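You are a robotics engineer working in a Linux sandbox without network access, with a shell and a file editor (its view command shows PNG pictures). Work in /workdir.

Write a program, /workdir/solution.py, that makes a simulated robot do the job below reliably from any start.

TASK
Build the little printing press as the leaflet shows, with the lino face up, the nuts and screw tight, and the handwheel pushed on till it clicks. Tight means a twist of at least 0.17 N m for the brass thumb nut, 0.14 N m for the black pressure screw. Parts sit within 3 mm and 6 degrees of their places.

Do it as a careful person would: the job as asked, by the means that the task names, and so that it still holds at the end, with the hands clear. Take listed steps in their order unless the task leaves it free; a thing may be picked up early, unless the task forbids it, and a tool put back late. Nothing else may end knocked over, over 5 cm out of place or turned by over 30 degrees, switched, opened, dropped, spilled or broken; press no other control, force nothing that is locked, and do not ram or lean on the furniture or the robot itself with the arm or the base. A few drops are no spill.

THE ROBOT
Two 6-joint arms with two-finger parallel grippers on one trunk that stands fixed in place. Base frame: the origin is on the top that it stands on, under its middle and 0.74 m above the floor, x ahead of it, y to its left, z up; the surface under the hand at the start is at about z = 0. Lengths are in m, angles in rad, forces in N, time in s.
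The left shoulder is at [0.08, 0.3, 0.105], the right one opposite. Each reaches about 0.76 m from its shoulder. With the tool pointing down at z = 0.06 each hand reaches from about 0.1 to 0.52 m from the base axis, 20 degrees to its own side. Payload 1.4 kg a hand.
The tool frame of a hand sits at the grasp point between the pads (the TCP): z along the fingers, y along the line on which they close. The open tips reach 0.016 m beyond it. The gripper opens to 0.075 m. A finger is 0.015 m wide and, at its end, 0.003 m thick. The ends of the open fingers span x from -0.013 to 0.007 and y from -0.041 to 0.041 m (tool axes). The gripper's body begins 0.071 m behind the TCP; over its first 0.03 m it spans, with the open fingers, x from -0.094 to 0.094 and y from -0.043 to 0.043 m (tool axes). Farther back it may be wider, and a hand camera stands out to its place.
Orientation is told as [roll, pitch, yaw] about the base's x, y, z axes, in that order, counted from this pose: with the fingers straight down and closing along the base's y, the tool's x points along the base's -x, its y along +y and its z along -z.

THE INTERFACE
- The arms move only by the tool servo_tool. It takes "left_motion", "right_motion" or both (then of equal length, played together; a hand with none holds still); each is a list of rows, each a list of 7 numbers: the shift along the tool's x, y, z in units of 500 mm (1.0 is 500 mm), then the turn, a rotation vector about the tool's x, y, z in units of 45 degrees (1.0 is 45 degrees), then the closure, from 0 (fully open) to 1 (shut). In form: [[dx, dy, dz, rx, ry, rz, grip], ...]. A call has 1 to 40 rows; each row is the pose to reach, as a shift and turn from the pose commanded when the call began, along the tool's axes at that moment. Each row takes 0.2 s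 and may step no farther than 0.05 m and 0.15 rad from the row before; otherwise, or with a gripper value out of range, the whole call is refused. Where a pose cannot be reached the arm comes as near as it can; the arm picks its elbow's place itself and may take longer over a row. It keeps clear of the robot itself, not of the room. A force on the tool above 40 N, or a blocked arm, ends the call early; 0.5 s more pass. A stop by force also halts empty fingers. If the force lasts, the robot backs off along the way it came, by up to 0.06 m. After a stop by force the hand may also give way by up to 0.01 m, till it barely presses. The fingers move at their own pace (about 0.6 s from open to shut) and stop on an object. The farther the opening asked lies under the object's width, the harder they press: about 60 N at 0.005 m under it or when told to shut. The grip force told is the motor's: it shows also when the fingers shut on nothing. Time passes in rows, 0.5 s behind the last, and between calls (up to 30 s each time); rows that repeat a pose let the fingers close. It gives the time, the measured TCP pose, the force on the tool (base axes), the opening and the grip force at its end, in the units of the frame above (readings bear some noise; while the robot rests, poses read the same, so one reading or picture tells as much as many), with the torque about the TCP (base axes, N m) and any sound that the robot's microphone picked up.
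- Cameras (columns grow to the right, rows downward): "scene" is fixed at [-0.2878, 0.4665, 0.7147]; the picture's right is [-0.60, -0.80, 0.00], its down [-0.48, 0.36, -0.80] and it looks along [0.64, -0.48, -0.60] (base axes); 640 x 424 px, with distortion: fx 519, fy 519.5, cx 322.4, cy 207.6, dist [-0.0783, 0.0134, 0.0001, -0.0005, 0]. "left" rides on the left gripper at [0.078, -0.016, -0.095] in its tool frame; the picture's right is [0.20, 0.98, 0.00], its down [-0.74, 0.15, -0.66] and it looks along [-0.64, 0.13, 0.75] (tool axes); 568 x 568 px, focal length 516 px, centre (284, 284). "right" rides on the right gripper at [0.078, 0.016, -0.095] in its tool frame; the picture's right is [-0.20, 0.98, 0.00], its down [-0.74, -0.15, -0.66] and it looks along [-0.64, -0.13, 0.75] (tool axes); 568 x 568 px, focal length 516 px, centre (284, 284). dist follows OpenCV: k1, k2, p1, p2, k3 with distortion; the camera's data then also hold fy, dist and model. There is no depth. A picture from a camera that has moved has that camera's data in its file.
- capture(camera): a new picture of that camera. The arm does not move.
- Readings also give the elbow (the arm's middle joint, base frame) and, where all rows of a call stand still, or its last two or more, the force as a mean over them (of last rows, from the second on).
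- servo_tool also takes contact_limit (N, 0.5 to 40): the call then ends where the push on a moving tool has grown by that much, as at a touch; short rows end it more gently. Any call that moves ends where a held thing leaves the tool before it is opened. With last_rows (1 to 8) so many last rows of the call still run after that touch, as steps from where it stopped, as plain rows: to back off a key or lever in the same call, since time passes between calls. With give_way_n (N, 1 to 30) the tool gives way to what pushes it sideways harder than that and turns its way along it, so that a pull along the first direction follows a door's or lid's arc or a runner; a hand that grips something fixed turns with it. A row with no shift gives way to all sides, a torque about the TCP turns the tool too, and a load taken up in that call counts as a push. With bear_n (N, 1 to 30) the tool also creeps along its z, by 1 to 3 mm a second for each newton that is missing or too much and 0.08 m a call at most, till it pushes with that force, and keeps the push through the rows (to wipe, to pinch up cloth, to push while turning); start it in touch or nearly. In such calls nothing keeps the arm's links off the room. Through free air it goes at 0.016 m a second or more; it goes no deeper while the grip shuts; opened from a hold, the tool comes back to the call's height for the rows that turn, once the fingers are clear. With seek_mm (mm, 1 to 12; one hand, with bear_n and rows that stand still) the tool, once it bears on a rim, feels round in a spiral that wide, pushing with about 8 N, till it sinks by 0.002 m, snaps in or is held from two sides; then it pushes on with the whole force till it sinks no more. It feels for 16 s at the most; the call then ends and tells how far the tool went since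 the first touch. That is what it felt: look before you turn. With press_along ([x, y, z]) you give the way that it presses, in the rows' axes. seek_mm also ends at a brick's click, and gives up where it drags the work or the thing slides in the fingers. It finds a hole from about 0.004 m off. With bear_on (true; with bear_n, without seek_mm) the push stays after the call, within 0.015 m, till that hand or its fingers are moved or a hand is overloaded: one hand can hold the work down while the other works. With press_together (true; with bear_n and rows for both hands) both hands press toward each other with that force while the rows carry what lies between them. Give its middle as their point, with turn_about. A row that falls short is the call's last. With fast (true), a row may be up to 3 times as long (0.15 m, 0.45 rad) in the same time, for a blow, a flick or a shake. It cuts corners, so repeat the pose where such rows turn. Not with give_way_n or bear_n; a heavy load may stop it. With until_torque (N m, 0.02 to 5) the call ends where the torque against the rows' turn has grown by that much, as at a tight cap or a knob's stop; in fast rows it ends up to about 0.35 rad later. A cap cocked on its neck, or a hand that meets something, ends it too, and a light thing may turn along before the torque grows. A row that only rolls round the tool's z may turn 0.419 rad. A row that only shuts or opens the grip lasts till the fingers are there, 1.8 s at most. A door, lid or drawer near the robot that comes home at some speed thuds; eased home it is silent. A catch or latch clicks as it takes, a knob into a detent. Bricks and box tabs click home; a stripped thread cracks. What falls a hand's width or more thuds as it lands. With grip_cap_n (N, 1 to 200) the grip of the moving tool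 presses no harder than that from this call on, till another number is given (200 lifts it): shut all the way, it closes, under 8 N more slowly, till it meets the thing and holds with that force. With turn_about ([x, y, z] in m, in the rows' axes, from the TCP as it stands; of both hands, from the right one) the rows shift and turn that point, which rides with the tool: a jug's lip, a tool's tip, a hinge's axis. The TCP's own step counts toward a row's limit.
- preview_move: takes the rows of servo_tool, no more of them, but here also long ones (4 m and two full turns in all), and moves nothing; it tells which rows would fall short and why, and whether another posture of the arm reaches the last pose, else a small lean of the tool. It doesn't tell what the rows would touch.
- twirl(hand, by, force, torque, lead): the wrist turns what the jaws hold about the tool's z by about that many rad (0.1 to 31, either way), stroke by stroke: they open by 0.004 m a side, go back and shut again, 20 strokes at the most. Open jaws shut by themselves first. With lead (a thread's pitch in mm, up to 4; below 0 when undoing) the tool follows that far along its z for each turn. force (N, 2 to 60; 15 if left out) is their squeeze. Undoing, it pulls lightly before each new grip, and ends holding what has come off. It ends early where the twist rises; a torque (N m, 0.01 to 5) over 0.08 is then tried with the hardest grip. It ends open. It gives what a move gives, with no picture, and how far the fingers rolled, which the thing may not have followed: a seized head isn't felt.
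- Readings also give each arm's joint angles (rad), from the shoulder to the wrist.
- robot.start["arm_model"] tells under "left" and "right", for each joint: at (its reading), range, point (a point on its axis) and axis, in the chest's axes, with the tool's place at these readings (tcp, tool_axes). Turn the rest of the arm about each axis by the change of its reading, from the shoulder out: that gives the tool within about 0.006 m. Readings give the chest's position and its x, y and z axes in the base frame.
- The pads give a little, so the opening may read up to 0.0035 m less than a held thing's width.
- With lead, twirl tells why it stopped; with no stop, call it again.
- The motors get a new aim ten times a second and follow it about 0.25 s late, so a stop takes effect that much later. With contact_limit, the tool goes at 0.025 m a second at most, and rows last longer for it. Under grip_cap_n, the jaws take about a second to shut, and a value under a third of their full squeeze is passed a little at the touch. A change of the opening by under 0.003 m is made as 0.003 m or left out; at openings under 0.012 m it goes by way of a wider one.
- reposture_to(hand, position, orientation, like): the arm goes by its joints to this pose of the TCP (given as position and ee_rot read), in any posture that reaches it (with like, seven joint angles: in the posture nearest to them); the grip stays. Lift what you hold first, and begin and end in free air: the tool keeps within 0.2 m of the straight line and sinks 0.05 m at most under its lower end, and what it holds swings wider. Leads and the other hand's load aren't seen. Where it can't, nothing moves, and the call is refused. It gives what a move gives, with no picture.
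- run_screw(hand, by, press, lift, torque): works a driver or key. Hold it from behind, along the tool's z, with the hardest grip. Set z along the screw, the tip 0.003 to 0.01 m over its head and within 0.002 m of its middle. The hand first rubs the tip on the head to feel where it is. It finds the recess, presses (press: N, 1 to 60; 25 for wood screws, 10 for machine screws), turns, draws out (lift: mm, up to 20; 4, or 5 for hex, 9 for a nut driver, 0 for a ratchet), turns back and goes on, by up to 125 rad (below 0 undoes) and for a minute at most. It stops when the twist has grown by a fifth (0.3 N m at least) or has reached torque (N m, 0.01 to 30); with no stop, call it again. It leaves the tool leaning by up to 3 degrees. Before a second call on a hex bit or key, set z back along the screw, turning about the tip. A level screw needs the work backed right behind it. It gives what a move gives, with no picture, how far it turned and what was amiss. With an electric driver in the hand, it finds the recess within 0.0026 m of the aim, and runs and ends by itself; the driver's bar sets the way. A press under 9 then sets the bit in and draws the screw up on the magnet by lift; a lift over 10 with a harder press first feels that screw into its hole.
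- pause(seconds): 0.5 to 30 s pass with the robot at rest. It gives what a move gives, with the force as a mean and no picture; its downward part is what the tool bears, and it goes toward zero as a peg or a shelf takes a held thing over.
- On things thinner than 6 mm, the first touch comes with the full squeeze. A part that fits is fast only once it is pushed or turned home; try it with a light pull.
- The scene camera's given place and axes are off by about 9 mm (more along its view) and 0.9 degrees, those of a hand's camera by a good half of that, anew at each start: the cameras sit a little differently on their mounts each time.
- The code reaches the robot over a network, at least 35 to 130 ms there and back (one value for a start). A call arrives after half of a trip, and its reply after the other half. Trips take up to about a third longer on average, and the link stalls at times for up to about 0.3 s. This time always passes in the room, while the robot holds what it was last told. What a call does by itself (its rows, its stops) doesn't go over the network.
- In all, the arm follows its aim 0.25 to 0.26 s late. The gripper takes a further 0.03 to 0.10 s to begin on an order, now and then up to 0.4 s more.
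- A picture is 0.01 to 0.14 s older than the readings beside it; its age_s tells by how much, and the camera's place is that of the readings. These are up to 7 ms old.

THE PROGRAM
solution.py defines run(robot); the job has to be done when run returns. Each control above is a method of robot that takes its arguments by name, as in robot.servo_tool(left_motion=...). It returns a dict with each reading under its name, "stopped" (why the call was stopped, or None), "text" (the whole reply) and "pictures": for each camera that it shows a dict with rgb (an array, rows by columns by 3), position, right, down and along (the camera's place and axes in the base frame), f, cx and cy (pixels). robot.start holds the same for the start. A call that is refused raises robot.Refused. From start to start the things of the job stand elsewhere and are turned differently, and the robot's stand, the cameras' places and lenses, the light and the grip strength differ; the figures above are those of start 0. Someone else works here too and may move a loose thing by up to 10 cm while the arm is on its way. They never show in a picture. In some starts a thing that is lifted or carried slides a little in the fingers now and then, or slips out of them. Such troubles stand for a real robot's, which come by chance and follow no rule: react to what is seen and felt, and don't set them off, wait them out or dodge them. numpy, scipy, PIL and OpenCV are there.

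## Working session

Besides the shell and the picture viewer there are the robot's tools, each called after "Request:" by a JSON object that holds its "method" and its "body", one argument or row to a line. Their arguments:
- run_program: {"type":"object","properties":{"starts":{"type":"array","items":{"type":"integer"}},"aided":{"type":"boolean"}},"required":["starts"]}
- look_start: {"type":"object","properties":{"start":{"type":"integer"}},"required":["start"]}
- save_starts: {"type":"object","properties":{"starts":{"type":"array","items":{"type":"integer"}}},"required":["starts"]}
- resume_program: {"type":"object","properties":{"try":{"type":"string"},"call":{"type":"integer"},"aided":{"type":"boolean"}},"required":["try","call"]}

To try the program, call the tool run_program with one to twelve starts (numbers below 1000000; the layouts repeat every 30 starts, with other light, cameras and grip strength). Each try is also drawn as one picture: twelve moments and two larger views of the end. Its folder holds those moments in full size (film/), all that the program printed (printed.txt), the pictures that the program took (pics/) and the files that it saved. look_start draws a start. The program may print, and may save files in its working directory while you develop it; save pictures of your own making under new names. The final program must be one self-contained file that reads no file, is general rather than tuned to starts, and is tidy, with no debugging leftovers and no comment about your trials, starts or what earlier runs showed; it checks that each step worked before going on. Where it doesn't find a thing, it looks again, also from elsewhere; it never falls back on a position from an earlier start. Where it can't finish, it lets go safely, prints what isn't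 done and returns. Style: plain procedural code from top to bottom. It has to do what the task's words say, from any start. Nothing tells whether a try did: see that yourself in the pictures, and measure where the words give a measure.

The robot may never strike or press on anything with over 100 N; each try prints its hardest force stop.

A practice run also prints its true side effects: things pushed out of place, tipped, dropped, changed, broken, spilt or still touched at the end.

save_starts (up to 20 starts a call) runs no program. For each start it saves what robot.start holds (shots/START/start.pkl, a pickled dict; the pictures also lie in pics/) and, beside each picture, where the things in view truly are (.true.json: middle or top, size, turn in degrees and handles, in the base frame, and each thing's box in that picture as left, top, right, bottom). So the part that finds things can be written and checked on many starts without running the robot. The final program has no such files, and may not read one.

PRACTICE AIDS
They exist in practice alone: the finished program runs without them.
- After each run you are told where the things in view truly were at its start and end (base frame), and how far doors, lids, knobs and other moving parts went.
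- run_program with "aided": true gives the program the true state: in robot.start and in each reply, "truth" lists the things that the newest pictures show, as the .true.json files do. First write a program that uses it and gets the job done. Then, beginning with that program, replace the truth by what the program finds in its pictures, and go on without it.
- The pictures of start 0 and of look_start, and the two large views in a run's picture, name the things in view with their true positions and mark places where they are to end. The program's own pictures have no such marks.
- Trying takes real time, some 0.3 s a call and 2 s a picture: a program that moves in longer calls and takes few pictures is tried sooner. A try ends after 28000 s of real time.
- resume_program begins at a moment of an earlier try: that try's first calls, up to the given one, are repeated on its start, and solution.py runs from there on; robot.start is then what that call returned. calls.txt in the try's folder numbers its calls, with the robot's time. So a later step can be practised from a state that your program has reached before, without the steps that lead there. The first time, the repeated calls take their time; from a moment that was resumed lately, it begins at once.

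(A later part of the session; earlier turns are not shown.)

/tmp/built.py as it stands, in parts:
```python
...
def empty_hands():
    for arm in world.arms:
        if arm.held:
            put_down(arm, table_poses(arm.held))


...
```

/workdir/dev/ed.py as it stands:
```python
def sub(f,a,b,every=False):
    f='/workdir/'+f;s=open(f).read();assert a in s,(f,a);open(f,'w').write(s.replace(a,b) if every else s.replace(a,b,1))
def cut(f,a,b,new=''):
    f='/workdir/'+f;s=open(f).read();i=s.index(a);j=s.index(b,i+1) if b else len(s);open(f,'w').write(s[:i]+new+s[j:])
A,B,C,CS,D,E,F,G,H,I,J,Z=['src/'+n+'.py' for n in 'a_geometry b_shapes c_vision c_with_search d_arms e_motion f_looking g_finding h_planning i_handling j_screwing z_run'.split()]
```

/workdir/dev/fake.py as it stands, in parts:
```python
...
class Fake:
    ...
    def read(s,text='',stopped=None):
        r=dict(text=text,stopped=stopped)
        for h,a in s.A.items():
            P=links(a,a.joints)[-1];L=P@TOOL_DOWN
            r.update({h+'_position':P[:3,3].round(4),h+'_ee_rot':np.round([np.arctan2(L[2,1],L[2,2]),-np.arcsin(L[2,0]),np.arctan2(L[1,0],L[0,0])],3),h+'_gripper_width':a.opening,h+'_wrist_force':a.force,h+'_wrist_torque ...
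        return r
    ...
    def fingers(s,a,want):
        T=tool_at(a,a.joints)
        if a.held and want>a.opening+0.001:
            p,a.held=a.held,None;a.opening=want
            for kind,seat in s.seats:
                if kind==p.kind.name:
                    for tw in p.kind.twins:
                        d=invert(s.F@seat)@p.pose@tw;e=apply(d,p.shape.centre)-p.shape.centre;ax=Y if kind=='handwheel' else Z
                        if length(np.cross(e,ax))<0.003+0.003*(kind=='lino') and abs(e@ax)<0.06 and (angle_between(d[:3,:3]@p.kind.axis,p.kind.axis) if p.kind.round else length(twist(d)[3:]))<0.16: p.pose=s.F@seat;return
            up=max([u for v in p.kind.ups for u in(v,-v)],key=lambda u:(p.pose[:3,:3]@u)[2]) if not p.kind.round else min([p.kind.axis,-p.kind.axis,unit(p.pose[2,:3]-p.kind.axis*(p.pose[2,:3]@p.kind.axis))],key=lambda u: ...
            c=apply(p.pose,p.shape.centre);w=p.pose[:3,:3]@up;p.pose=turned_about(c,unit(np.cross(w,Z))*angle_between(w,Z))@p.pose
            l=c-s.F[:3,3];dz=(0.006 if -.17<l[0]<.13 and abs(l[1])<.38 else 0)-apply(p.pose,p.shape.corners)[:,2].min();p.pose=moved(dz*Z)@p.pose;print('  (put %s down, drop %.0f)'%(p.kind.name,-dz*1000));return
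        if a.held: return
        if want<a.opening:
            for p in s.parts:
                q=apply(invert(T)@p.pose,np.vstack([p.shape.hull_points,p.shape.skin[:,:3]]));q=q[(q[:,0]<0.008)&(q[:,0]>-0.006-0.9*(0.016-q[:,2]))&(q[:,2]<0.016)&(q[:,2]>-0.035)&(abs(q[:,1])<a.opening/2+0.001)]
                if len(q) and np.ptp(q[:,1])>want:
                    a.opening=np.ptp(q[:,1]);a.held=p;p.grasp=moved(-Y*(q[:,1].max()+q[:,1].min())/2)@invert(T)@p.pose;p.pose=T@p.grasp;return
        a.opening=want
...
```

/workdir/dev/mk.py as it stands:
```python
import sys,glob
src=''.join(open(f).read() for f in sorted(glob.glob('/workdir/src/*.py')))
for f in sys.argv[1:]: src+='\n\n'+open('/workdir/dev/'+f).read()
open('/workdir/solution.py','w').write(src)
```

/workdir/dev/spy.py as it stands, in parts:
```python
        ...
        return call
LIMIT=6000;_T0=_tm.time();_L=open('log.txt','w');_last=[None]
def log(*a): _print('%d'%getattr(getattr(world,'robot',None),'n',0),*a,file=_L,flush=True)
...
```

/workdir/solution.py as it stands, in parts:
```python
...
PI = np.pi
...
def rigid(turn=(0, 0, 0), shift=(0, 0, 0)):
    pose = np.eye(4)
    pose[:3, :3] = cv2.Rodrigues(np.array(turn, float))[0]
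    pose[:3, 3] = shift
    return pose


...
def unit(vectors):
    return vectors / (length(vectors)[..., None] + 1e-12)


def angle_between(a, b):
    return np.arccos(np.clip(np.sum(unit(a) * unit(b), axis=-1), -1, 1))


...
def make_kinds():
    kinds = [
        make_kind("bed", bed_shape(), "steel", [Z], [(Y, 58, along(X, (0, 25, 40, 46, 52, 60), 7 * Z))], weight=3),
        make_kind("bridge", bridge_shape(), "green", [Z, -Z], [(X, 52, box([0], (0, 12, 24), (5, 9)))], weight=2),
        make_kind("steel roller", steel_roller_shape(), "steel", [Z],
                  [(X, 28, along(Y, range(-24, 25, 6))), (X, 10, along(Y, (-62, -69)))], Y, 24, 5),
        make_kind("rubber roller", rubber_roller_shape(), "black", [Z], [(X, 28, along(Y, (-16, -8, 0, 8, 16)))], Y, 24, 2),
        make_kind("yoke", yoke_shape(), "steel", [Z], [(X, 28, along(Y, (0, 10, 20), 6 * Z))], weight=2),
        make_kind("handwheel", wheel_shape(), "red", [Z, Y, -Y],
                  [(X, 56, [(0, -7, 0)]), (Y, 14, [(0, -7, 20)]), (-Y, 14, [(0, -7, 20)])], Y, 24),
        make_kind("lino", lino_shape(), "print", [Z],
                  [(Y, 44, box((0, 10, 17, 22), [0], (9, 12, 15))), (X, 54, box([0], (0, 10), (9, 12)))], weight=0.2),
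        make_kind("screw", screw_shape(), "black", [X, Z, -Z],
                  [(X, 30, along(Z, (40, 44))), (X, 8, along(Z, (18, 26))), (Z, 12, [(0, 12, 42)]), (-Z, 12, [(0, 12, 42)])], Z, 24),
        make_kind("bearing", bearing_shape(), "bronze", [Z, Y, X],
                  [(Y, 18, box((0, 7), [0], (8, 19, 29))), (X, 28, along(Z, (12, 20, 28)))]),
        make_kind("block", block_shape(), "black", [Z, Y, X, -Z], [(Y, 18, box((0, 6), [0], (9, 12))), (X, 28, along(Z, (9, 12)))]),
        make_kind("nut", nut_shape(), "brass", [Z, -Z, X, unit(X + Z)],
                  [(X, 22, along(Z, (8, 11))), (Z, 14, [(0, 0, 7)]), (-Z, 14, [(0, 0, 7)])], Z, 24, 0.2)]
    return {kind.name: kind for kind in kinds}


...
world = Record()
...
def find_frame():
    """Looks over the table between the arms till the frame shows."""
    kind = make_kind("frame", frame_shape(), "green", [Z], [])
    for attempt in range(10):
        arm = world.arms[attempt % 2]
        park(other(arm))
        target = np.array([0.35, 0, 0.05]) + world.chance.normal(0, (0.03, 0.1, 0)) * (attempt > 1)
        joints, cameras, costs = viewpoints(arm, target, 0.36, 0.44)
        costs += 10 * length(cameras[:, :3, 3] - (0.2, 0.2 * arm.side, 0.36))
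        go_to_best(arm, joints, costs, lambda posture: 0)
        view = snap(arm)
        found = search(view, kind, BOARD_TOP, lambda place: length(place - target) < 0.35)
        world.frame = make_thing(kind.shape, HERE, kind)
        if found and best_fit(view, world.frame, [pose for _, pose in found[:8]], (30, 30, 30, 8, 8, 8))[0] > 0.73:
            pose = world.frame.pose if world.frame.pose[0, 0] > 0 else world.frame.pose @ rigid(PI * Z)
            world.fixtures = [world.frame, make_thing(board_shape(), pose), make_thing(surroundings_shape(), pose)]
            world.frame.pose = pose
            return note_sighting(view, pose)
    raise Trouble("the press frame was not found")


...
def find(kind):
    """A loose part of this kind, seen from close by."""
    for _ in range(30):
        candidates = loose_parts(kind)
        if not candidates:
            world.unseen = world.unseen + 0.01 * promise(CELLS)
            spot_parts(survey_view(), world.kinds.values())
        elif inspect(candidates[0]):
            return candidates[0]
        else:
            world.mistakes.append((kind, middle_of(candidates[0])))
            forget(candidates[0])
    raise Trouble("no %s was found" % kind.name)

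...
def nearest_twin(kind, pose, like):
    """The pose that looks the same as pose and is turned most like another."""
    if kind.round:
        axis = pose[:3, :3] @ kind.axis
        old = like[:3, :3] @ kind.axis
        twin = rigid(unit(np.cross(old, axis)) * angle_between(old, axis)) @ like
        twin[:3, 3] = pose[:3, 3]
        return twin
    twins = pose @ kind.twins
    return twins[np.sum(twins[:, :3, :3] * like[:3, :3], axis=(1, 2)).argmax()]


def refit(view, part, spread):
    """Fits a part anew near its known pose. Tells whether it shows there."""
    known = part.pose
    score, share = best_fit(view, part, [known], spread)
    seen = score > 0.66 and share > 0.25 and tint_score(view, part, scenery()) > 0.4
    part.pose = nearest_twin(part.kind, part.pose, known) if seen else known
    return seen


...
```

```bash
sleep 60; cat /tmp/bash_jobs.1000/7573897abba2/stdout; cat /tmp/p9.txt; grep -aE "PRINT|checkpoint" /tmp/w/log.txt | tail -12
```

```text
== start 24
  !! 94 right hand hits frame by 2.9
  !! 95 right bearing hits frame by 2.4
  !! 198 left bed hits frame by 2.1
  !! 219 left hand hits bed by 2.4
  !! 219 left lino hits bed by 4.4
  (put rubber roller down, drop 76)
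real 586 s cpu 578 s calls 1004
rows 9292 pictures 362
261 checkpoint s4 sim 0 real 95
305 PRINT the rubber roller is not seen in its place
388 PRINT no rubber roller was found
462 PRINT no rubber roller was found
535 PRINT no rubber roller was found
616 PRINT no rubber roller was found
691 PRINT no rubber roller was found
771 PRINT no rubber roller was found
846 PRINT no rubber roller was found
929 PRINT no rubber roller was found
1004 PRINT no rubber roller was found
1004 PRINT the rubber roller could not be fitted
0 [ 38. -13.] L5/52/13 R3/38/7 R6/23/39 R4/45/0 LL4/32/0 R2/23/0 R3/22/0 R3/15/2 L2/45/0 R2/38/0 R5/38/0 R3/23/0 L5/90/0 R0/31/0 46s
1 [33. -3.] L5/23/27 R3/38/7 L5/30/32 L4/30/2 LL4/32/0 R2/23/0 L2/22/0 R2/22/0 L2/23/0 R1/30/0 R3/30/0 R4/23/0 LL3/53/0 R1/21/0 50s
2 [38. -3.] R3/45/8 R3/38/7 L6/30/32 L4/38/0 RR4/62/0 R2/23/0 R2/38/1 R2/38/1 L2/38/0 R1/30/0 R5/30/0 R3/30/0 LL3/53/0 R1/21/0 33s
3 [38. -8.] L4/45/8 R3/38/7 R6/23/39 L4/45/0 LR4/62/0 R2/23/0 L2/38/1 R2/22/0 L2/38/0 R1/30/0 RR3/30/0 R3/30/0 L3/53/0 R0/17/0 36s
6 [33. -8.] L3/45/8 RRR3/38/7 R6/15/47 L4/38/0 RL3/32/0 R2/23/0 L2/30/0 R2/22/0 L2/38/0 R1/23/0 R3/30/0 R3/23/0 R6/60/0 R0/17/0 42s
9 [33.  2.] R3/45/8 L3/30/3 L5/30/32 LR3/38/0 LR3/32/0 L1/30/0 L2/22/0 L2/30/0 L2/15/0 R1/30/0 R3/30/0 R3/30/0 L3/60/0 R1/37/0 35s
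10 [ 33. -13.] R3/38/14 R2/38/7 R6/15/47 R4/38/0 LL3/32/0 R2/15/0 R2/22/0 R2/45/3 L2/38/0 R1/30/0 R3/23/0 R3/23/0 LR3/53/0 R0/17/0 35s
17 [38.  2.] R3/45/8 R3/38/7 L5/30/32 L3/30/0 LL4/62/0 L2/30/0 L2/22/0 L2/30/0 L2/23/0 R1/38/0 R3/60/0 R3/30/0 L3/53/0 R1/49/0 28s
23 [38.  7.] L3/38/14 L3/30/9 L5/30/32 L3/30/0 RL4/62/0 L1/30/0 L2/22/0 L2/30/0 L2/23/0 R1/38/0 R4/38/0 R3/38/0 L3/60/0 R1/64/0 28s
26 [ 38. -13.] R3/45/8 R3/38/7 R6/23/39 R4/45/0 L5/32/0 R2/23/0 R2/22/0 RR2/22/0 L2/45/0 R1/30/0 R4/23/0 R3/23/0 R6/68/0 R0/31/0 29s
261 checkpoint s4 sim 0 real 95
305 PRINT the rubber roller is not seen in its place
388 PRINT no rubber roller was found
462 PRINT no rubber roller was found
535 PRINT no rubber roller was found
616 PRINT no rubber roller was found
691 PRINT no rubber roller was found
771 PRINT no rubber roller was found
846 PRINT no rubber roller was found
929 PRINT no rubber roller was found
1004 PRINT no rubber roller was found
1004 PRINT the rubber roller could not be fitted
```

```bash
cd /tmp/w; awk '$1>=205 && $1<=306' log.txt | sed -E 's/ +/ /g; s/\[ /[/g; s/ \]/]/g' | cut -c1-140 | grep -v glide | tail -32
```

```text
225 examine lino 1.44 0.99/1.00/0.87 [-54.4 -0.1 59.3 0.1 0.2 0.1]
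225 plan lino right cost 4.4 w 44 [-29.4 0. 19.1 0. 112.5 -0.] 0
226 fingers 56 -> 55.6
228 refit True 0.99/0.78/0.76 [-54.7 0.5 58.4 -0.1 -0. -0.]
230 refit True 0.98/1.00/0.62 [-54.5 0.4 58.4 -0. 0. -0.2]
231 press [0.5 0.7 0.7] F [0. 0. 0.]
232 fingers 0 -> 43.7
234 held 0.99 [-28.9 0.1 19.6 0.2 112.6 -0.3]
241 measure 0.99/0.98:0.96 0.92/0.76:0.92 [-3.7 -1. 138. 0.2 5.9 -0.] grasp [-29.1 0.1 19.5]
246 measure 1.00/0.98:0.88 0.87/0.44:0.96 [-4.1 1. 64. -0.2 5.8 -0.] grasp [-29.1 0.1 19.5]
249 measure 0.99/0.98:0.89 0.91/0.45:0.96 [-3.8 -0.4 64.2 0.3 5.8 -0.1] grasp [-29.1 0.1 19.5]
250 press [0.1 -0.3 -0.5] F [0. 0. 0.]
251 advance short -3.1 F [0. 0. 0.]
252 press [0.2 0.3 0.7] F [0. 0. 0.]
254 fingers 51 -> 51.0
261 seat lino True 0.82/0.84/0.90 [-0.5 1. 54.4 0.3 0. -0.]
261 checkpoint s4 sim 0 real 95
263 examine rubber roller 1.47 0.95/1.00/0.99 [-29.8 -194.7 20.2 -6.6 0.2 179.8]
263 plan rubber roller right cost 3.0 w 28 [-0. 6.3 1.5 -114.9 114.9 22.9] 0
264 fingers 40 -> 39.7
266 refit True 0.98/0.64/1.00 [-29.8 -194.9 19.9 6.6 -0.5 -179.8]
268 refit True 0.96/0.87/0.99 [-29.6 -194.5 20.4 6.6 -0.1 -179.9]
269 press [0. 0.2 -0.2] F [0. 0. 0.]
270 fingers 0 -> 27.6
272 held 0.97 [-0. 6.7 1.1 -114.9 114.8 23.3]
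279 measure 0.97/0.88:0.90 0.96/0.79:0.88 [-0.5 -0.5 164.9 -0. 0.2 -0.2] grasp [-0. 6.6 1.1]
282 measure 0.99/0.88:0.91 0.93/0.77:0.84 [0.2 -0.7 137.9 -0. 0. -0.1] grasp [-0. 6.7 1.1]
283 press [-0. 0.3 -0.2] F [0. 0. 0.]
285 advance short -1.5 F [0. 0. 0.]
286 press [0.4 0.4 0.1] F [0. 0. 0.]
288 fingers 35 -> 35.0
305 PRINT the rubber roller is not seen in its place
```

```bash
cd /workdir/dev; python - <<'E'
from ed import *
sub(B,'''    return {kind.name: kind for kind in kinds}
''','''    kinds = {kind.name: kind for kind in kinds}
    kinds["rubber roller"].twins = np.vstack([kinds["rubber roller"].twins, rigid(PI * Z) @ kinds["rubber roller"].twins])
    return kinds
''')
cut(I,'''    if kind.round:
        axis = pose''','def refit(','''    twins = pose @ kind.twins
    twin = twins[np.sum(twins[:, :3, :3] * like[:3, :3], axis=(1, 2)).argmax()]
    if kind.round:
        old, new = like[:3, :3] @ kind.axis, twin[:3, :3] @ kind.axis
        twin[:3, :3] = (rigid(unit(np.cross(old, new)) * angle_between(old, new)) @ like)[:3, :3]
    return twin


''')
sub(I,'''    for attempt in range(10):
        try:
            empty_hands()
            part = find(world.kinds[step.name])
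''','''    for attempt in range(10):
        try:
            empty_hands()
            part = find(world.kinds[step.name])
            if part is None:
                raise LookupError
''') if 0 else None
sub('dev/fake.py',"<0.16: p.pose=s.F@seat;return","<0.16: p.pose=s.F@seat;return")
sub(G,'for _ in range(30):\n        candidates','for _ in range(16):\n        candidates')
sub('dev/spy.py','LIMIT=6000','LIMIT=5000')
E
cd /workdir; python dev/mk.py spy.py x4.py; python -c "import ast;ast.parse(open('solution.py').read())"
```

```text
(no output)
```

Request:
{"method": "run_program", "body": {
  "starts": [24,17,7,0,3,8,16,29],
  "aided": true
}}

```text
start 24: the program ran to its end; ended at 632 s after 266 calls; force stops 0; side effects: lino is still touched; picture: runs/021_start24/film.png
truly, at the start (base frame, m): bronze fork bearing middle [0.214, -0.019, 0.024], turned 51.0 degrees; black pressure block middle [0.508, 0.18, 0.014], turned 9.0 degrees; bronze fork bearing middle [0.276, 0.06, 0.024], turned 25.0 degrees; black pressure block middle [0.508, 0.109, 0.014], turned -65.0 degrees; steel roller middle [0.26, -0.237, 0.026], turned 150.0 degrees; press bed middle [0.39, 0.27, 0.021], turned -90.0 degrees; lino block middle [0.257, 0.295, 0.013], turned 22.0 degrees; black rubber roller middle [0.35, -0.225, 0.026], turned 172.0 degrees; steel yoke middle [0.4, 0.135, 0.021], turned -90.0 degrees; green bridge plate middle [0.472, -0.206, 0.022], turned -179.0 degrees; brass thumb nut middle [0.39, -0.382, 0.013], turned -68.0 degrees; brass thumb nut middle [0.468, -0.408, 0.013], turned 98.0 degrees; black pressure screw middle [0.309, 0.14, 0.021], turned -157.0 degrees; red handwheel middle [0.326, -0.342, 0.034], turned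 -180.0 degrees; press frame middle [0.38, -0.03, 0.079], turned -90.0 degrees; press parts board middle [0.36, -0.03, 0.015], turned -90.0 degrees
truly, at the end (base frame, m): bronze fork bearing middle [0.38, 0.011, 0.046], turned 90.0 degrees; black pressure block middle [0.508, 0.18, 0.014], turned 9.0 degrees; bronze fork bearing middle [0.38, -0.071, 0.046], turned -90.0 degrees; black pressure block middle [0.508, 0.109, 0.014], turned -65.0 degrees; steel roller middle [0.381, -0.042, 0.042], turned 0.0 degrees; press bed middle [0.381, -0.03, 0.061], turned -90.0 degrees; lino block middle [0.329, -0.033, 0.115], turned 91.0 degrees; black rubber roller middle [0.35, -0.225, 0.026], turned 176.0 degrees; steel yoke middle [0.4, 0.135, 0.021], turned -90.0 degrees; green bridge plate middle [0.472, -0.206, 0.022], turned -179.0 degrees; brass thumb nut middle [0.39, -0.382, 0.013], turned -68.0 degrees; brass thumb nut middle [0.468, -0.408, 0.013], turned 97.0 degrees; black pressure screw middle [0.309, 0.14, 0.021], turned -159.0 degrees; red handwheel middle [0.326, -0.342, 0.034], turned -180.0 degrees; press frame middle [0.38, -0.03, 0.079], turned -90.0 degrees; press parts board middle [0.36, -0.03, 0.015], turned -90.0 degrees
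real 842 s cpu 123 s calls 266

start 17: the program ran to its end; ended at 830 s after 334 calls; force stops 0; side effects: lino is still touched; picture: runs/021_start17/film.png
truly, at the start (base frame, m): bronze fork bearing middle [0.223, 0.11, 0.024], turned -79.0 degrees; black pressure block middle [0.469, 0.242, 0.014], turned -81.0 degrees; bronze fork bearing middle [0.135, 0.198, 0.018], turned 34.0 degrees; black pressure block middle [0.472, -0.074, 0.014], turned 81.0 degrees; steel roller middle [0.26, -0.187, 0.026], turned 149.0 degrees; press bed middle [0.39, 0.32, 0.021], turned -90.0 degrees; lino block middle [0.248, 0.025, 0.013], turned 122.0 degrees; black rubber roller middle [0.35, -0.175, 0.026], turned 173.0 degrees; steel yoke middle [0.4, 0.185, 0.021], turned -90.0 degrees; green bridge plate middle [0.43, -0.125, 0.019], turned -1.0 degrees; brass thumb nut middle [0.516, -0.337, 0.01], turned -60.0 degrees; brass thumb nut middle [0.401, -0.316, 0.013], turned 81.0 degrees; black pressure screw middle [0.315, 0.196, 0.021], turned -140.0 degrees; red handwheel middle [0.326, -0.292, 0.034], turned -180.0 degrees; folded red t-shirt middle [0.3, -0.515, 0.031], turned -89.0 degrees; folded red t-shirt middle [0.31, -0.511, 0.01], turned -91.0 degrees
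truly, at the end (base frame, m): bronze fork bearing middle [0.38, -0.021, 0.046], turned -90.0 degrees; black pressure block middle [0.469, 0.242, 0.014], turned -81.0 degrees; bronze fork bearing middle [0.38, 0.061, 0.046], turned -90.0 degrees; black pressure block middle [0.472, -0.074, 0.014], turned 81.0 degrees; steel roller middle [0.38, 0.009, 0.042], turned 93.0 degrees; press bed middle [0.382, 0.02, 0.061], turned -90.0 degrees; lino block middle [0.328, 0.021, 0.116], turned 88.0 degrees; black rubber roller middle [0.35, -0.175, 0.026], turned 177.0 degrees; steel yoke middle [0.4, 0.185, 0.021], turned -90.0 degrees; green bridge plate middle [0.43, -0.124, 0.019], turned -1.0 degrees; brass thumb nut middle [0.516, -0.337, 0.01], turned -60.0 degrees; brass thumb nut middle [0.401, -0.316, 0.013], turned 81.0 degrees; black pressure screw middle [0.315, 0.196, 0.021], turned -126.0 degrees; red handwheel middle [0.326, -0.292, 0.034], turned -180.0 degrees; press frame middle [0.38, 0.02, 0.079], turned -90.0 degrees; press parts board middle [0.36, 0.02, 0.015], turned -90.0 degrees
real 1068 s cpu 162 s calls 334

start 7: the program ran to its end; ended at 3272 s after 1240 calls; force stops 1, the hardest at 132 N; side effects: none; picture: runs/021_start7/film.png
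truly, at the start (base frame, m): bronze fork bearing middle [0.254, 0.158, 0.024], turned 93.0 degrees; black pressure block middle [0.38, 0.337, 0.014], turned 165.0 degrees; bronze fork bearing middle [0.2, 0.057, 0.024], turned 19.0 degrees; black pressure block middle [0.304, 0.07, 0.014], turned 124.0 degrees; steel roller middle [0.21, -0.237, 0.026], turned 156.0 degrees; press bed middle [0.34, 0.27, 0.021], turned -90.0 degrees; black rubber roller middle [0.3, -0.225, 0.026], turned 176.0 degrees; steel yoke middle [0.35, 0.135, 0.021], turned -90.0 degrees; green bridge plate middle [0.404, -0.148, 0.013], turned 8.0 degrees; brass thumb nut middle [0.455, -0.351, 0.013], turned -178.0 degrees; brass thumb nut middle [0.398, -0.389, 0.013], turned 95.0 degrees; black pressure screw middle [0.258, 0.2, 0.021], turned 98.0 degrees; red handwheel middle [0.276, -0.342, 0.034], turned -180.0 degrees; press frame middle [0.33, -0.03, 0.079], turned -90.0 degrees; blue postcard pack middle [0.612, -0.46, 0.011], turned -93.0 degrees; press parts board middle [0.31, -0.03, 0.015], turned -90.0 degrees
truly, at the end (base frame, m): black pressure block middle [0.33, -0.072, 0.106], turned 90.0 degrees; bronze fork bearing middle [0.33, -0.072, 0.046], turned -90.0 degrees; steel roller middle [0.33, -0.042, 0.042], turned 149.0 degrees; press bed middle [0.333, -0.031, 0.061], turned -90.0 degrees; black rubber roller middle [0.33, -0.031, 0.088], turned 0.0 degrees; steel yoke middle [0.33, -0.031, 0.119], turned -90.0 degrees; green bridge plate middle [0.33, -0.03, 0.135], turned 90.0 degrees; brass thumb nut middle [0.348, -0.072, 0.15], turned 144.0 degrees; black pressure screw middle [0.258, 0.2, 0.021], turned 36.0 degrees; red handwheel middle [0.276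, -0.342, 0.034], turned -180.0 degrees; folded red t-shirt middle [0.25, -0.565, 0.031], turned -89.0 degrees; folded red t-shirt middle [0.26, -0.561, 0.01], turned -91.0 degrees; press frame middle [0.33, -0.031, 0.079], turned -90.0 degrees; press parts board middle [0.31, -0.03, 0.015], turned -90.0 degrees; blue postcard pack middle [0.612, -0.46, 0.011], turned -93.0 degrees
real 4442 s cpu 677 s calls 1240

start 0: the program ran to its end; ended at 1806 s after 513 calls; force stops 0; side effects: none; picture: runs/021_start0/film.png
truly, at the start (base frame, m): bronze fork bearing middle [0.275, 0.263, 0.021], turned 22.0 degrees; black pressure block middle [0.356, 0.057, 0.014], turned 132.0 degrees; bronze fork bearing middle [0.235, -0.136, 0.024], turned 93.0 degrees; black pressure block middle [0.443, -0.215, 0.014], turned -89.0 degrees; steel roller middle [0.26, -0.337, 0.026], turned 151.0 degrees; press bed middle [0.39, 0.17, 0.021], turned -90.0 degrees; lino block middle [0.178, 0.169, 0.01], turned 61.0 degrees; black rubber roller middle [0.35, -0.325, 0.026], turned 171.0 degrees; steel yoke middle [0.4, 0.035, 0.021], turned -90.0 degrees; green bridge plate middle [0.457, -0.398, 0.013], turned -171.0 degrees; brass thumb nut middle [0.44, -0.522, 0.007], turned 90.0 degrees; brass thumb nut middle [0.434, -0.47, 0.013], turned 57.0 degrees; black pressure screw middle [0.502, 0.034, 0.021], turned 69.0 degrees; red handwheel middle [0.326, -0.442, 0.034], turned -180.0 degrees; press frame middle [0.38, -0.13, 0.079], turned -90.0 degrees; press parts board middle [0.36, -0.13, 0.015], turned -90.0 degrees
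truly, at the end (base frame, m): bronze fork bearing middle [0.275, 0.263, 0.021], turned 22.0 degrees; bronze fork bearing middle [0.38, -0.089, 0.046], turned 91.0 degrees; black pressure block middle [0.443, -0.215, 0.014], turned -89.0 degrees; steel roller middle [0.26, -0.337, 0.026], turned 157.0 degrees; press bed middle [0.39, 0.17, 0.021], turned -90.0 degrees; lino block middle [0.178, 0.169, 0.01], turned 61.0 degrees; black rubber roller middle [0.35, -0.325, 0.026], turned 174.0 degrees; steel yoke middle [0.4, 0.035, 0.021], turned -90.0 degrees; green bridge plate middle [0.457, -0.398, 0.013], turned -171.0 degrees; brass thumb nut middle [0.44, -0.522, 0.007], turned 90.0 degrees; brass thumb nut middle [0.434, -0.47, 0.013], turned 57.0 degrees; black pressure screw middle [0.502, 0.034, 0.021], turned 68.0 degrees; red handwheel middle [0.326, -0.442, 0.034], turned -180.0 degrees; press frame middle [0.38, -0.13, 0.079], turned -90.0 degrees; press parts board middle [0.36, -0.13, 0.015], turned -90.0 degrees; press leaflet middle [0.635, -0.08, 0.133], turned -90.0 degrees
real 1994 s cpu 635 s calls 513

start 3: the program ran to its end; ended at 607 s after 245 calls; force stops 0; side effects: lino is still touched; picture: runs/021_start3/film.png
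truly, at the start (base frame, m): bronze fork bearing middle [0.151, 0.137, 0.018], turned 166.0 degrees; black pressure block middle [0.492, 0.21, 0.014], turned -86.0 degrees; bronze fork bearing middle [0.141, 0.082, 0.018], turned -5.0 degrees; steel roller middle [0.26, -0.287, 0.026], turned 158.0 degrees; press bed middle [0.39, 0.22, 0.021], turned -90.0 degrees; lino block middle [0.195, -0.05, 0.01], turned -89.0 degrees; black rubber roller middle [0.35, -0.275, 0.026], turned 174.0 degrees; steel yoke middle [0.4, 0.085, 0.021], turned -90.0 degrees; green bridge plate middle [0.461, -0.304, 0.023], turned 165.0 degrees; brass thumb nut middle [0.504, -0.47, 0.01], turned -166.0 degrees; brass thumb nut middle [0.508, -0.39, 0.013], turned -70.0 degrees; black pressure screw middle [0.397, 0.286, 0.03], turned -152.0 degrees; red handwheel middle [0.326, -0.392, 0.034], turned -180.0 degrees; press frame middle [0.38, -0.08, 0.079], turned -90.0 degrees; press parts board middle [0.36, -0.08, 0.015], turned -90.0 degrees; blue relief ink can middle [0.562, 0.58, 0.027], turned -90.0 degrees
truly, at the end (base frame, m): black pressure block middle [0.492, 0.21, 0.014], turned -87.0 degrees; bronze fork bearing middle [0.38, -0.121, 0.046], turned -90.0 degrees; steel roller middle [0.38, -0.092, 0.042], turned 154.0 degrees; press bed middle [0.38, -0.08, 0.061], turned -90.0 degrees; lino block middle [0.326, -0.083, 0.116], turned 91.0 degrees; black rubber roller middle [0.35, -0.275, 0.026], turned 177.0 degrees; steel yoke middle [0.4, 0.085, 0.021], turned -90.0 degrees; green bridge plate middle [0.461, -0.304, 0.023], turned 165.0 degrees; brass thumb nut middle [0.504, -0.47, 0.01], turned -166.0 degrees; brass thumb nut middle [0.508, -0.39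, 0.013], turned -70.0 degrees; black pressure screw middle [0.397, 0.286, 0.03], turned -152.0 degrees; red handwheel middle [0.326, -0.392, 0.034], turned -180.0 degrees; press frame middle [0.38, -0.08, 0.079], turned -90.0 degrees; press parts board middle [0.36, -0.08, 0.015], turned -90.0 degrees; press leaflet middle [0.627, -0.013, 0.133], turned -91.0 degrees; blue relief ink can middle [0.562, 0.58, 0.027], turned -90.0 degrees
real 805 s cpu 111 s calls 245

start 8: the program ran to its end; ended at 1485 s after 594 calls; force stops 0; side effects: yoke is still touched; picture: runs/021_start8/film.png
truly, at the start (base frame, m): bronze fork bearing middle [0.241, 0.276, 0.024], turned 77.0 degrees; black pressure block middle [0.452, 0.156, 0.014], turned 144.0 degrees; bronze fork bearing middle [0.215, -0.093, 0.024], turned 171.0 degrees; black pressure block middle [0.486, 0.005, 0.014], turned 2.0 degrees; steel roller middle [0.26, -0.287, 0.026], turned 148.0 degrees; press bed middle [0.39, 0.22, 0.021], turned -90.0 degrees; lino block middle [0.183, 0.05, 0.01], turned 93.0 degrees; black rubber roller middle [0.35, -0.275, 0.026], turned 174.0 degrees; steel yoke middle [0.4, 0.085, 0.021], turned -90.0 degrees; green bridge plate middle [0.484, -0.308, 0.02], turned 40.0 degrees; brass thumb nut middle [0.312, -0.428, 0.013], turned -120.0 degrees; brass thumb nut middle [0.475, -0.39, 0.013], turned -90.0 degrees; black pressure screw middle [0.346, 0.148, 0.021], turned -96.0 degrees; red handwheel middle [0.326, -0.392, 0.034], turned -180.0 degrees; press frame middle [0.38, -0.08, 0.079], turned -90.0 degrees; press parts board middle [0.36, -0.08, 0.015], turned -90.0 degrees
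truly, at the end (base frame, m): bronze fork bearing middle [0.38, -0.039, 0.046], turned 90.0 degrees; black pressure block middle [0.38, -0.039, 0.106], turned 90.0 degrees; bronze fork bearing middle [0.38, -0.121, 0.046], turned 90.0 degrees; black pressure block middle [0.381, -0.121, 0.106], turned -90.0 degrees; steel roller middle [0.38, -0.093, 0.042], turned 90.0 degrees; press bed middle [0.383, -0.08, 0.061], turned -90.0 degrees; lino block middle [0.383, -0.08, 0.068], turned -90.0 degrees; black rubber roller middle [0.381, -0.08, 0.088], turned 16.0 degrees; steel yoke middle [0.377, -0.074, 0.137], turned -92.0 degrees; green bridge plate middle [0.486, -0.309, 0.02], turned 41.0 degrees; brass thumb nut middle [0.312, -0.428, 0.013], turned -120.0 degrees; brass thumb nut middle [0.475, -0.39, 0.013], turned -90.0 degrees; black pressure screw middle [0.346, 0.148, 0.021], turned -85.0 degrees; red handwheel middle [0.326, -0.392, 0.034], turned -180.0 degrees; press frame middle [0.38, -0.08, 0.079], turned -90.0 degrees; press parts board middle [0.36, -0.08, 0.015], turned -90.0 degrees
real 1984 s cpu 289 s calls 594

start 16: the program ran to its end; ended at 724 s after 299 calls; force stops 0; side effects: lino is still touched; picture: runs/021_start16/film.png
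truly, at the start (base frame, m): bronze fork bearing middle [0.253, 0.0, 0.024], turned 114.0 degrees; black pressure block middle [0.348, 0.143, 0.014], turned 96.0 degrees; bronze fork bearing middle [0.239, 0.309, 0.024], turned 68.0 degrees; black pressure block middle [0.33, 0.095, 0.014], turned -90.0 degrees; steel roller middle [0.26, -0.237, 0.026], turned 157.0 degrees; press bed middle [0.39, 0.27, 0.021], turned -90.0 degrees; lino block middle [0.153, 0.149, 0.007], turned 20.0 degrees; black rubber roller middle [0.35, -0.225, 0.026], turned 178.0 degrees; steel yoke middle [0.4, 0.135, 0.021], turned -90.0 degrees; green bridge plate middle [0.526, -0.243, 0.012], turned 13.0 degrees; brass thumb nut middle [0.524, -0.352, 0.007], turned 130.0 degrees; brass thumb nut middle [0.479, -0.365, 0.013], turned 171.0 degrees; black pressure screw middle [0.503, 0.164, 0.021], turned 70.0 degrees; red handwheel middle [0.326, -0.342, 0.034], turned -180.0 degrees; press frame middle [0.38, -0.03, 0.079], turned -90.0 degrees; press parts board middle [0.36, -0.03, 0.015], turned -90.0 degrees
truly, at the end (base frame, m): bronze fork bearing middle [0.38, 0.011, 0.046], turned 90.0 degrees; black pressure block middle [0.348, 0.143, 0.014], turned 96.0 degrees; bronze fork bearing middle [0.38, -0.071, 0.046], turned 90.0 degrees; black pressure block middle [0.33, 0.095, 0.014], turned -90.0 degrees; steel roller middle [0.38, -0.042, 0.042], turned 0.0 degrees; press bed middle [0.381, -0.03, 0.061], turned -90.0 degrees; lino block middle [0.327, -0.031, 0.115], turned -89.0 degrees; black rubber roller middle [0.35, -0.225, 0.026], turned 177.0 degrees; steel yoke middle [0.4, 0.135, 0.021], turned -90.0 degrees; green bridge plate middle [0.526, -0.243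, 0.012], turned 13.0 degrees; brass thumb nut middle [0.524, -0.352, 0.007], turned 130.0 degrees; brass thumb nut middle [0.479, -0.365, 0.013], turned 171.0 degrees; black pressure screw middle [0.503, 0.164, 0.021], turned 66.0 degrees; red handwheel middle [0.326, -0.342, 0.034], turned -180.0 degrees; press frame middle [0.38, -0.03, 0.079], turned -90.0 degrees; press parts board middle [0.36, -0.03, 0.015], turned -90.0 degrees
real 959 s cpu 145 s calls 299

start 29: the program ran to its end; ended at 732 s after 313 calls; force stops 0; side effects: lino is still touched; picture: runs/021_start29/film.png
truly, at the start (base frame, m): bronze fork bearing middle [0.295, 0.131, 0.024], turned 89.0 degrees; black pressure block middle [0.357, 0.135, 0.014], turned -10.0 degrees; bronze fork bearing middle [0.132, 0.113, 0.018], turned -84.0 degrees; black pressure block middle [0.33, 0.095, 0.014], turned -90.0 degrees; steel roller middle [0.26, -0.237, 0.026], turned 157.0 degrees; press bed middle [0.39, 0.27, 0.021], turned -90.0 degrees; lino block middle [0.245, 0.322, 0.013], turned -150.0 degrees; black rubber roller middle [0.35, -0.225, 0.026], turned 175.0 degrees; steel yoke middle [0.4, 0.135, 0.021], turned -90.0 degrees; green bridge plate middle [0.487, -0.269, 0.019], turned 156.0 degrees; brass thumb nut middle [0.457, -0.378, 0.013], turned -11.0 degrees; brass thumb nut middle [0.445, -0.42, 0.008], turned -108.0 degrees; black pressure screw middle [0.484, 0.196, 0.021], turned -47.0 degrees; red handwheel middle [0.326, -0.342, 0.034], turned -180.0 degrees; press frame middle [0.38, -0.03, 0.079], turned -90.0 degrees; press parts board middle [0.36, -0.03, 0.015], turned -90.0 degrees
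truly, at the end (base frame, m): bronze fork bearing middle [0.38, -0.071, 0.046], turned 90.0 degrees; black pressure block middle [0.357, 0.135, 0.014], turned -10.0 degrees; bronze fork bearing middle [0.38, 0.011, 0.046], turned -90.0 degrees; black pressure block middle [0.33, 0.095, 0.014], turned -90.0 degrees; steel roller middle [0.381, -0.042, 0.042], turned 153.0 degrees; press bed middle [0.38, -0.03, 0.061], turned -90.0 degrees; lino block middle [0.33, -0.024, 0.117], turned -86.0 degrees; black rubber roller middle [0.35, -0.225, 0.026], turned 176.0 degrees; steel yoke middle [0.4, 0.135, 0.021], turned -90.0 degrees; green bridge plate middle [0.488, -0.269, 0.019], turned 156.0 degrees; brass thumb nut middle [0.457, -0.378, 0.013], turned -11.0 degrees; brass thumb nut middle [0.445, -0.42, 0.008], turned -108.0 degrees; black pressure screw middle [0.484, 0.196, 0.021], turned -47.0 degrees; red handwheel middle [0.326, -0.342, 0.034], turned -180.0 degrees; press frame middle [0.38, -0.03, 0.079], turned -90.0 degrees; press parts board middle [0.36, -0.03, 0.015], turned -90.0 degrees
real 998 s cpu 142 s calls 313
```

```bash
cd /workdir; for s in 24 17 3 16 29 8; do echo "== $s"; tail -c 420 runs/021_start$s/log.txt | tail -5; done; echo; dev/lg 021:7 0 9999 "PRINT|STOP|checkp|SOUND" | head -70
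```

```text
== 24
266 PRINT there is no place to put the lino down
266 PRINT there is no place to put the lino down
266 PRINT there is no place to put the lino down
266 PRINT there is no place to put the lino down
266 PRINT the rubber roller could not be fitted
== 17
334 PRINT there is no place to put the lino down
334 PRINT there is no place to put the lino down
334 PRINT there is no place to put the lino down
334 PRINT there is no place to put the lino down
334 PRINT the rubber roller could not be fitted
== 3
245 PRINT there is no place to put the lino down
245 PRINT there is no place to put the lino down
245 PRINT there is no place to put the lino down
245 PRINT there is no place to put the lino down
245 PRINT the rubber roller could not be fitted
== 16
299 PRINT there is no place to put the lino down
299 PRINT there is no place to put the lino down
299 PRINT there is no place to put the lino down
299 PRINT there is no place to put the lino down
299 PRINT the rubber roller could not be fitted
== 29
313 PRINT there is no place to put the lino down
313 PRINT there is no place to put the lino down
313 PRINT there is no place to put the lino down
313 PRINT there is no place to put the lino down
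313 PRINT the rubber roller could not be fitted
== 8
594 PRINT there is no place to put the yoke down
594 PRINT there is no place to put the yoke down
594 PRINT there is no place to put the yoke down
594 PRINT there is no place to put the yoke down
594 PRINT the yoke could not be fitted

33 checkpoint cal sim 80 real 98
73 checkpoint survey sim 241 real 327
110 checkpoint s0 sim 321 real 421
149 checkpoint s1 sim 408 real 519
189 checkpoint s2 sim 499 real 662
225 checkpoint s3 sim 574 real 755
235 PRINT the fingers do not get round the lino
244 PRINT the fingers do not get round the lino
253 PRINT the fingers do not get round the lino
263 PRINT the fingers do not get round the lino
321 checkpoint s4 sim 787 real 991
353 checkpoint s5 sim 854 real 1068
404 checkpoint s6 sim 968 real 1200
452 checkpoint s7 sim 1072 real 1324
486 checkpoint s8 sim 1142 real 1417
520 checkpoint s9 sim 1218 real 1535
544 checkpoint screw544 sim 1269 real 1597
567 checkpoint snug567 sim 1333 real 1762
573 PRINT the nut slipped out of the fingers
619 checkpoint screw619 sim 1428 real 1952
695 PRINT the nut slipped out of the fingers
743 checkpoint screw743 sim 1669 real 2418
778 STOPPED stopped in row 16 (left hand): the force on the tool passed its limit at 132 N (the readings are from after the stop); the commanded pose 
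794 STOPPED stopped in row 3 (left hand): the torque grew by the amount asked; the commanded pose is now the measured one
794 checkpoint snug794 sim 1801 real 2781
805 checkpoint s10 sim 1827 real 2861
820 PRINT the fingers do not get round the nut
844 checkpoint screw844 sim 1932 real 3002
855 PRINT the nut slipped out of the fingers
906 checkpoint screw906 sim 2111 real 3233
908 STOPPED stopped in row 19 (right hand): the torque grew by the amount asked; the commanded pose is now the measured one
917 STOPPED stopped in row 20 (right hand): the torque grew by the amount asked; the commanded pose is now the measured one
923 STOPPED stopped in row 20 (right hand): the torque grew by the amount asked; the commanded pose is now the measured one
929 STOPPED stopped in row 19 (right hand): the torque grew by the amount asked; the commanded pose is now the measured one
938 STOPPED stopped in row 20 (right hand): the torque grew by the amount asked; the commanded pose is now the measured one
944 PRINT the nut slipped out of the fingers
987 PRINT no nut was found
1029 PRINT no nut was found
1069 PRINT no nut was found
1114 PRINT no nut was found
1160 PRINT no nut was found
1201 PRINT no nut was found
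1240 PRINT no nut was found
1240 PRINT the nut could not be fitted
```

```bash
cd /workdir; dev/lg 021:24 225 266 | head -24; echo; W=170 dev/lg 021:7 520 575 | head -50
```

```text
225 measure 0.97/0.95:0.77 0.87/0.47:0.85 [-1.2 -0.9 66.1 0 -0.6 -0.1] grasp [-65.2 -0.1 15.1]
226 glide [-0.4 0.1 1.2]
228 measure 0.97/0.95:0.79 0.89/0.46:0.83 [-0.5 -0.6 66.8 0.2 0.3 -0.2] grasp [-65.5 0.1 15.2]
229 press [0 -0.3 0.8] F [0.6 -2.4 -0.6]
230 advance short 1.8 F [-0.1 -1.2 1.4]
231 press [0.3 -0.1 2] F [-1.2 1.4 -1.8]
233 fingers 65 -> 64.8
235 seat bed True 0.87/0.56/0.92 [1.1 -0.4 50.8 0.5 0.3 0.1]
235 checkpoint s3 sim 557 real 766
238 examine lino 1.48 0.99/1.00/0.96 [-123.2 330.2 0.1 0.2 -1.3 111.3]
238 plan lino left cost 7.4 w 44 [14.4 0 19.9 176.5 0 -35.1] 12
239 fingers 56 -> 55.7
241 refit True 0.87/1.00/0.95 [-125 329.4 -0.1 1 -0.5 111.4]
242 glide [1.1 0.4 0.4]
243 refit True 0.95/1.00/0.97 [-124.9 329.1 -0.2 1 -0.5 111.4]
244 press [0 -0.2 -0.2] F [-0.9 2 -0.5]
245 fingers 0 -> 43.2
247 held 0.98 [15.5 0 20 176.6 0.6 -35]
251 advance short 9.8 F [2.2 -4.8 9]
253 fingers 51 -> 51.1
257 examine lino 1.46 0.97/1.00/0.97 [-54.4 -1.2 60.6 0.9 0.6 0.9]
257 plan lino right cost 4.1 w 44 [-29.4 -0 19.1 0 112.5 -0] 0
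258 fingers 56 -> 55.7
260 refit True 0.94/0.85/1.00 [-53 -0.5 61.9 0.1 -0.1 0.3]

520 seat bridge True 0.97/0.95/0.55 [0.6 -0 122.1 -0.2 0 -0.1]
520 checkpoint s9 sim 1218 real 1535
523 examine nut 1.34 0.94/1.00/0.96 [64.1 -364.6 -1.4 -1.1 4.6 -0.2]
523 plan nut right cost 3.0 w 22 [-5.2 -1.4 18.3 -19.6 148.9 5.3] 0
524 fingers 34 -> 33.3
526 refit True 0.92/1.00/0.96 [64 -365.2 -0.8 -2 3.9 -0.2]
527 glide [1.4 0.5 1.1]
528 refit True 0.85/1.00/0.96 [63.8 -363.8 -0.9 -1.2 3 -0.2]
529 press [-1.3 0.6 0.9] F [-1.3 0.3 -0.2]
530 fingers 0 -> 20.7
532 held 0.73 [-5.8 -1.6 19.2 -19.5 149.8 5.2]
534 glide [0.4 0.1 -1.7]
538 measure 0.74/0.65:0.78 0.76/0.34:0.90 [-17.2 43.1 157.1 0.5 -0.3 89.8] grasp [-6.2 -1.6 19.5]
539 glide [-0.5 -0.7 -1.7]
541 measure 0.73/0.65:0.63 0.61/0.30:0.89 [-19.2 39.9 147.9 -0.3 0.7 89.9] grasp [-5.1 -1.6 19.1]
542 glide [-0.5 -0.5 -0.4]
544 measure 0.77/0.65:0.69 0.65/0.28:0.85 [-19.4 41 149.7 -0 0.2 90.1] grasp [-4.7 -1.5 18.9]
544 checkpoint screw544 sim 1269 real 1597
544 span 2.0943951023931953
545 press [0.4 -0 -0.5] F [-1.4 0.5 -1.7]
545 touch [0.4 -0.1 8.5] F [-1.4 0.5 -1.7] T [0 -19 1] w 20.4 g 50
546 stroke 0 True 2.05 [-0.7 4.4 8.1] F [-4 -7.6 -5.1] T [9 -10 2] w 21.0 g 17
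547 press [-0.3 0.2 -3.8] F [-2.5 -6 -4.2]
547 pull [-1.1 4.5 8.3] F [-2.5 -6 -4.2] T [16 -1 0] w 21.0 g 17
548 press [-0.4 0.2 0.2] F [-0.7 -1.9 -2.1]
550 fingers 30 -> 30.0
552 refit True 0.68/0.40/0.51 [-18.6 41.4 138.9 0.2 0.1 -0]
553 fingers 0 -> 21.0
554 fingers 0 -> 21.0
555 stroke 1 False 1.93 [-3.7 4.4 9.8] F [-3.9 -6.1 0.4] T [-1 9 14] w 21.0 g 11
557 fingers 30 -> 30.0
559 fingers 0 -> 21.0
560 fingers 0 -> 21.0
561 stroke 2 False 2.00 [-8.5 4.5 6.2] F [-4 -5.2 -0.5] T [5 8 10] w 19.9 g 12
563 fingers 30 -> 30.2
565 fingers 0 -> 20.4
566 fingers 0 -> 20.4
567 stroke 3 False 1.94 [-8.8 3.9 3.6] F [-6.1 -4.4 -0.1] T [16 11 14] w 20.4 g 10
567 checkpoint snug567 sim 1333 real 1762
569 fingers 30 -> 29.7
572 fingers 25 -> 24.9
573 PRINT the nut slipped out of the fingers
```

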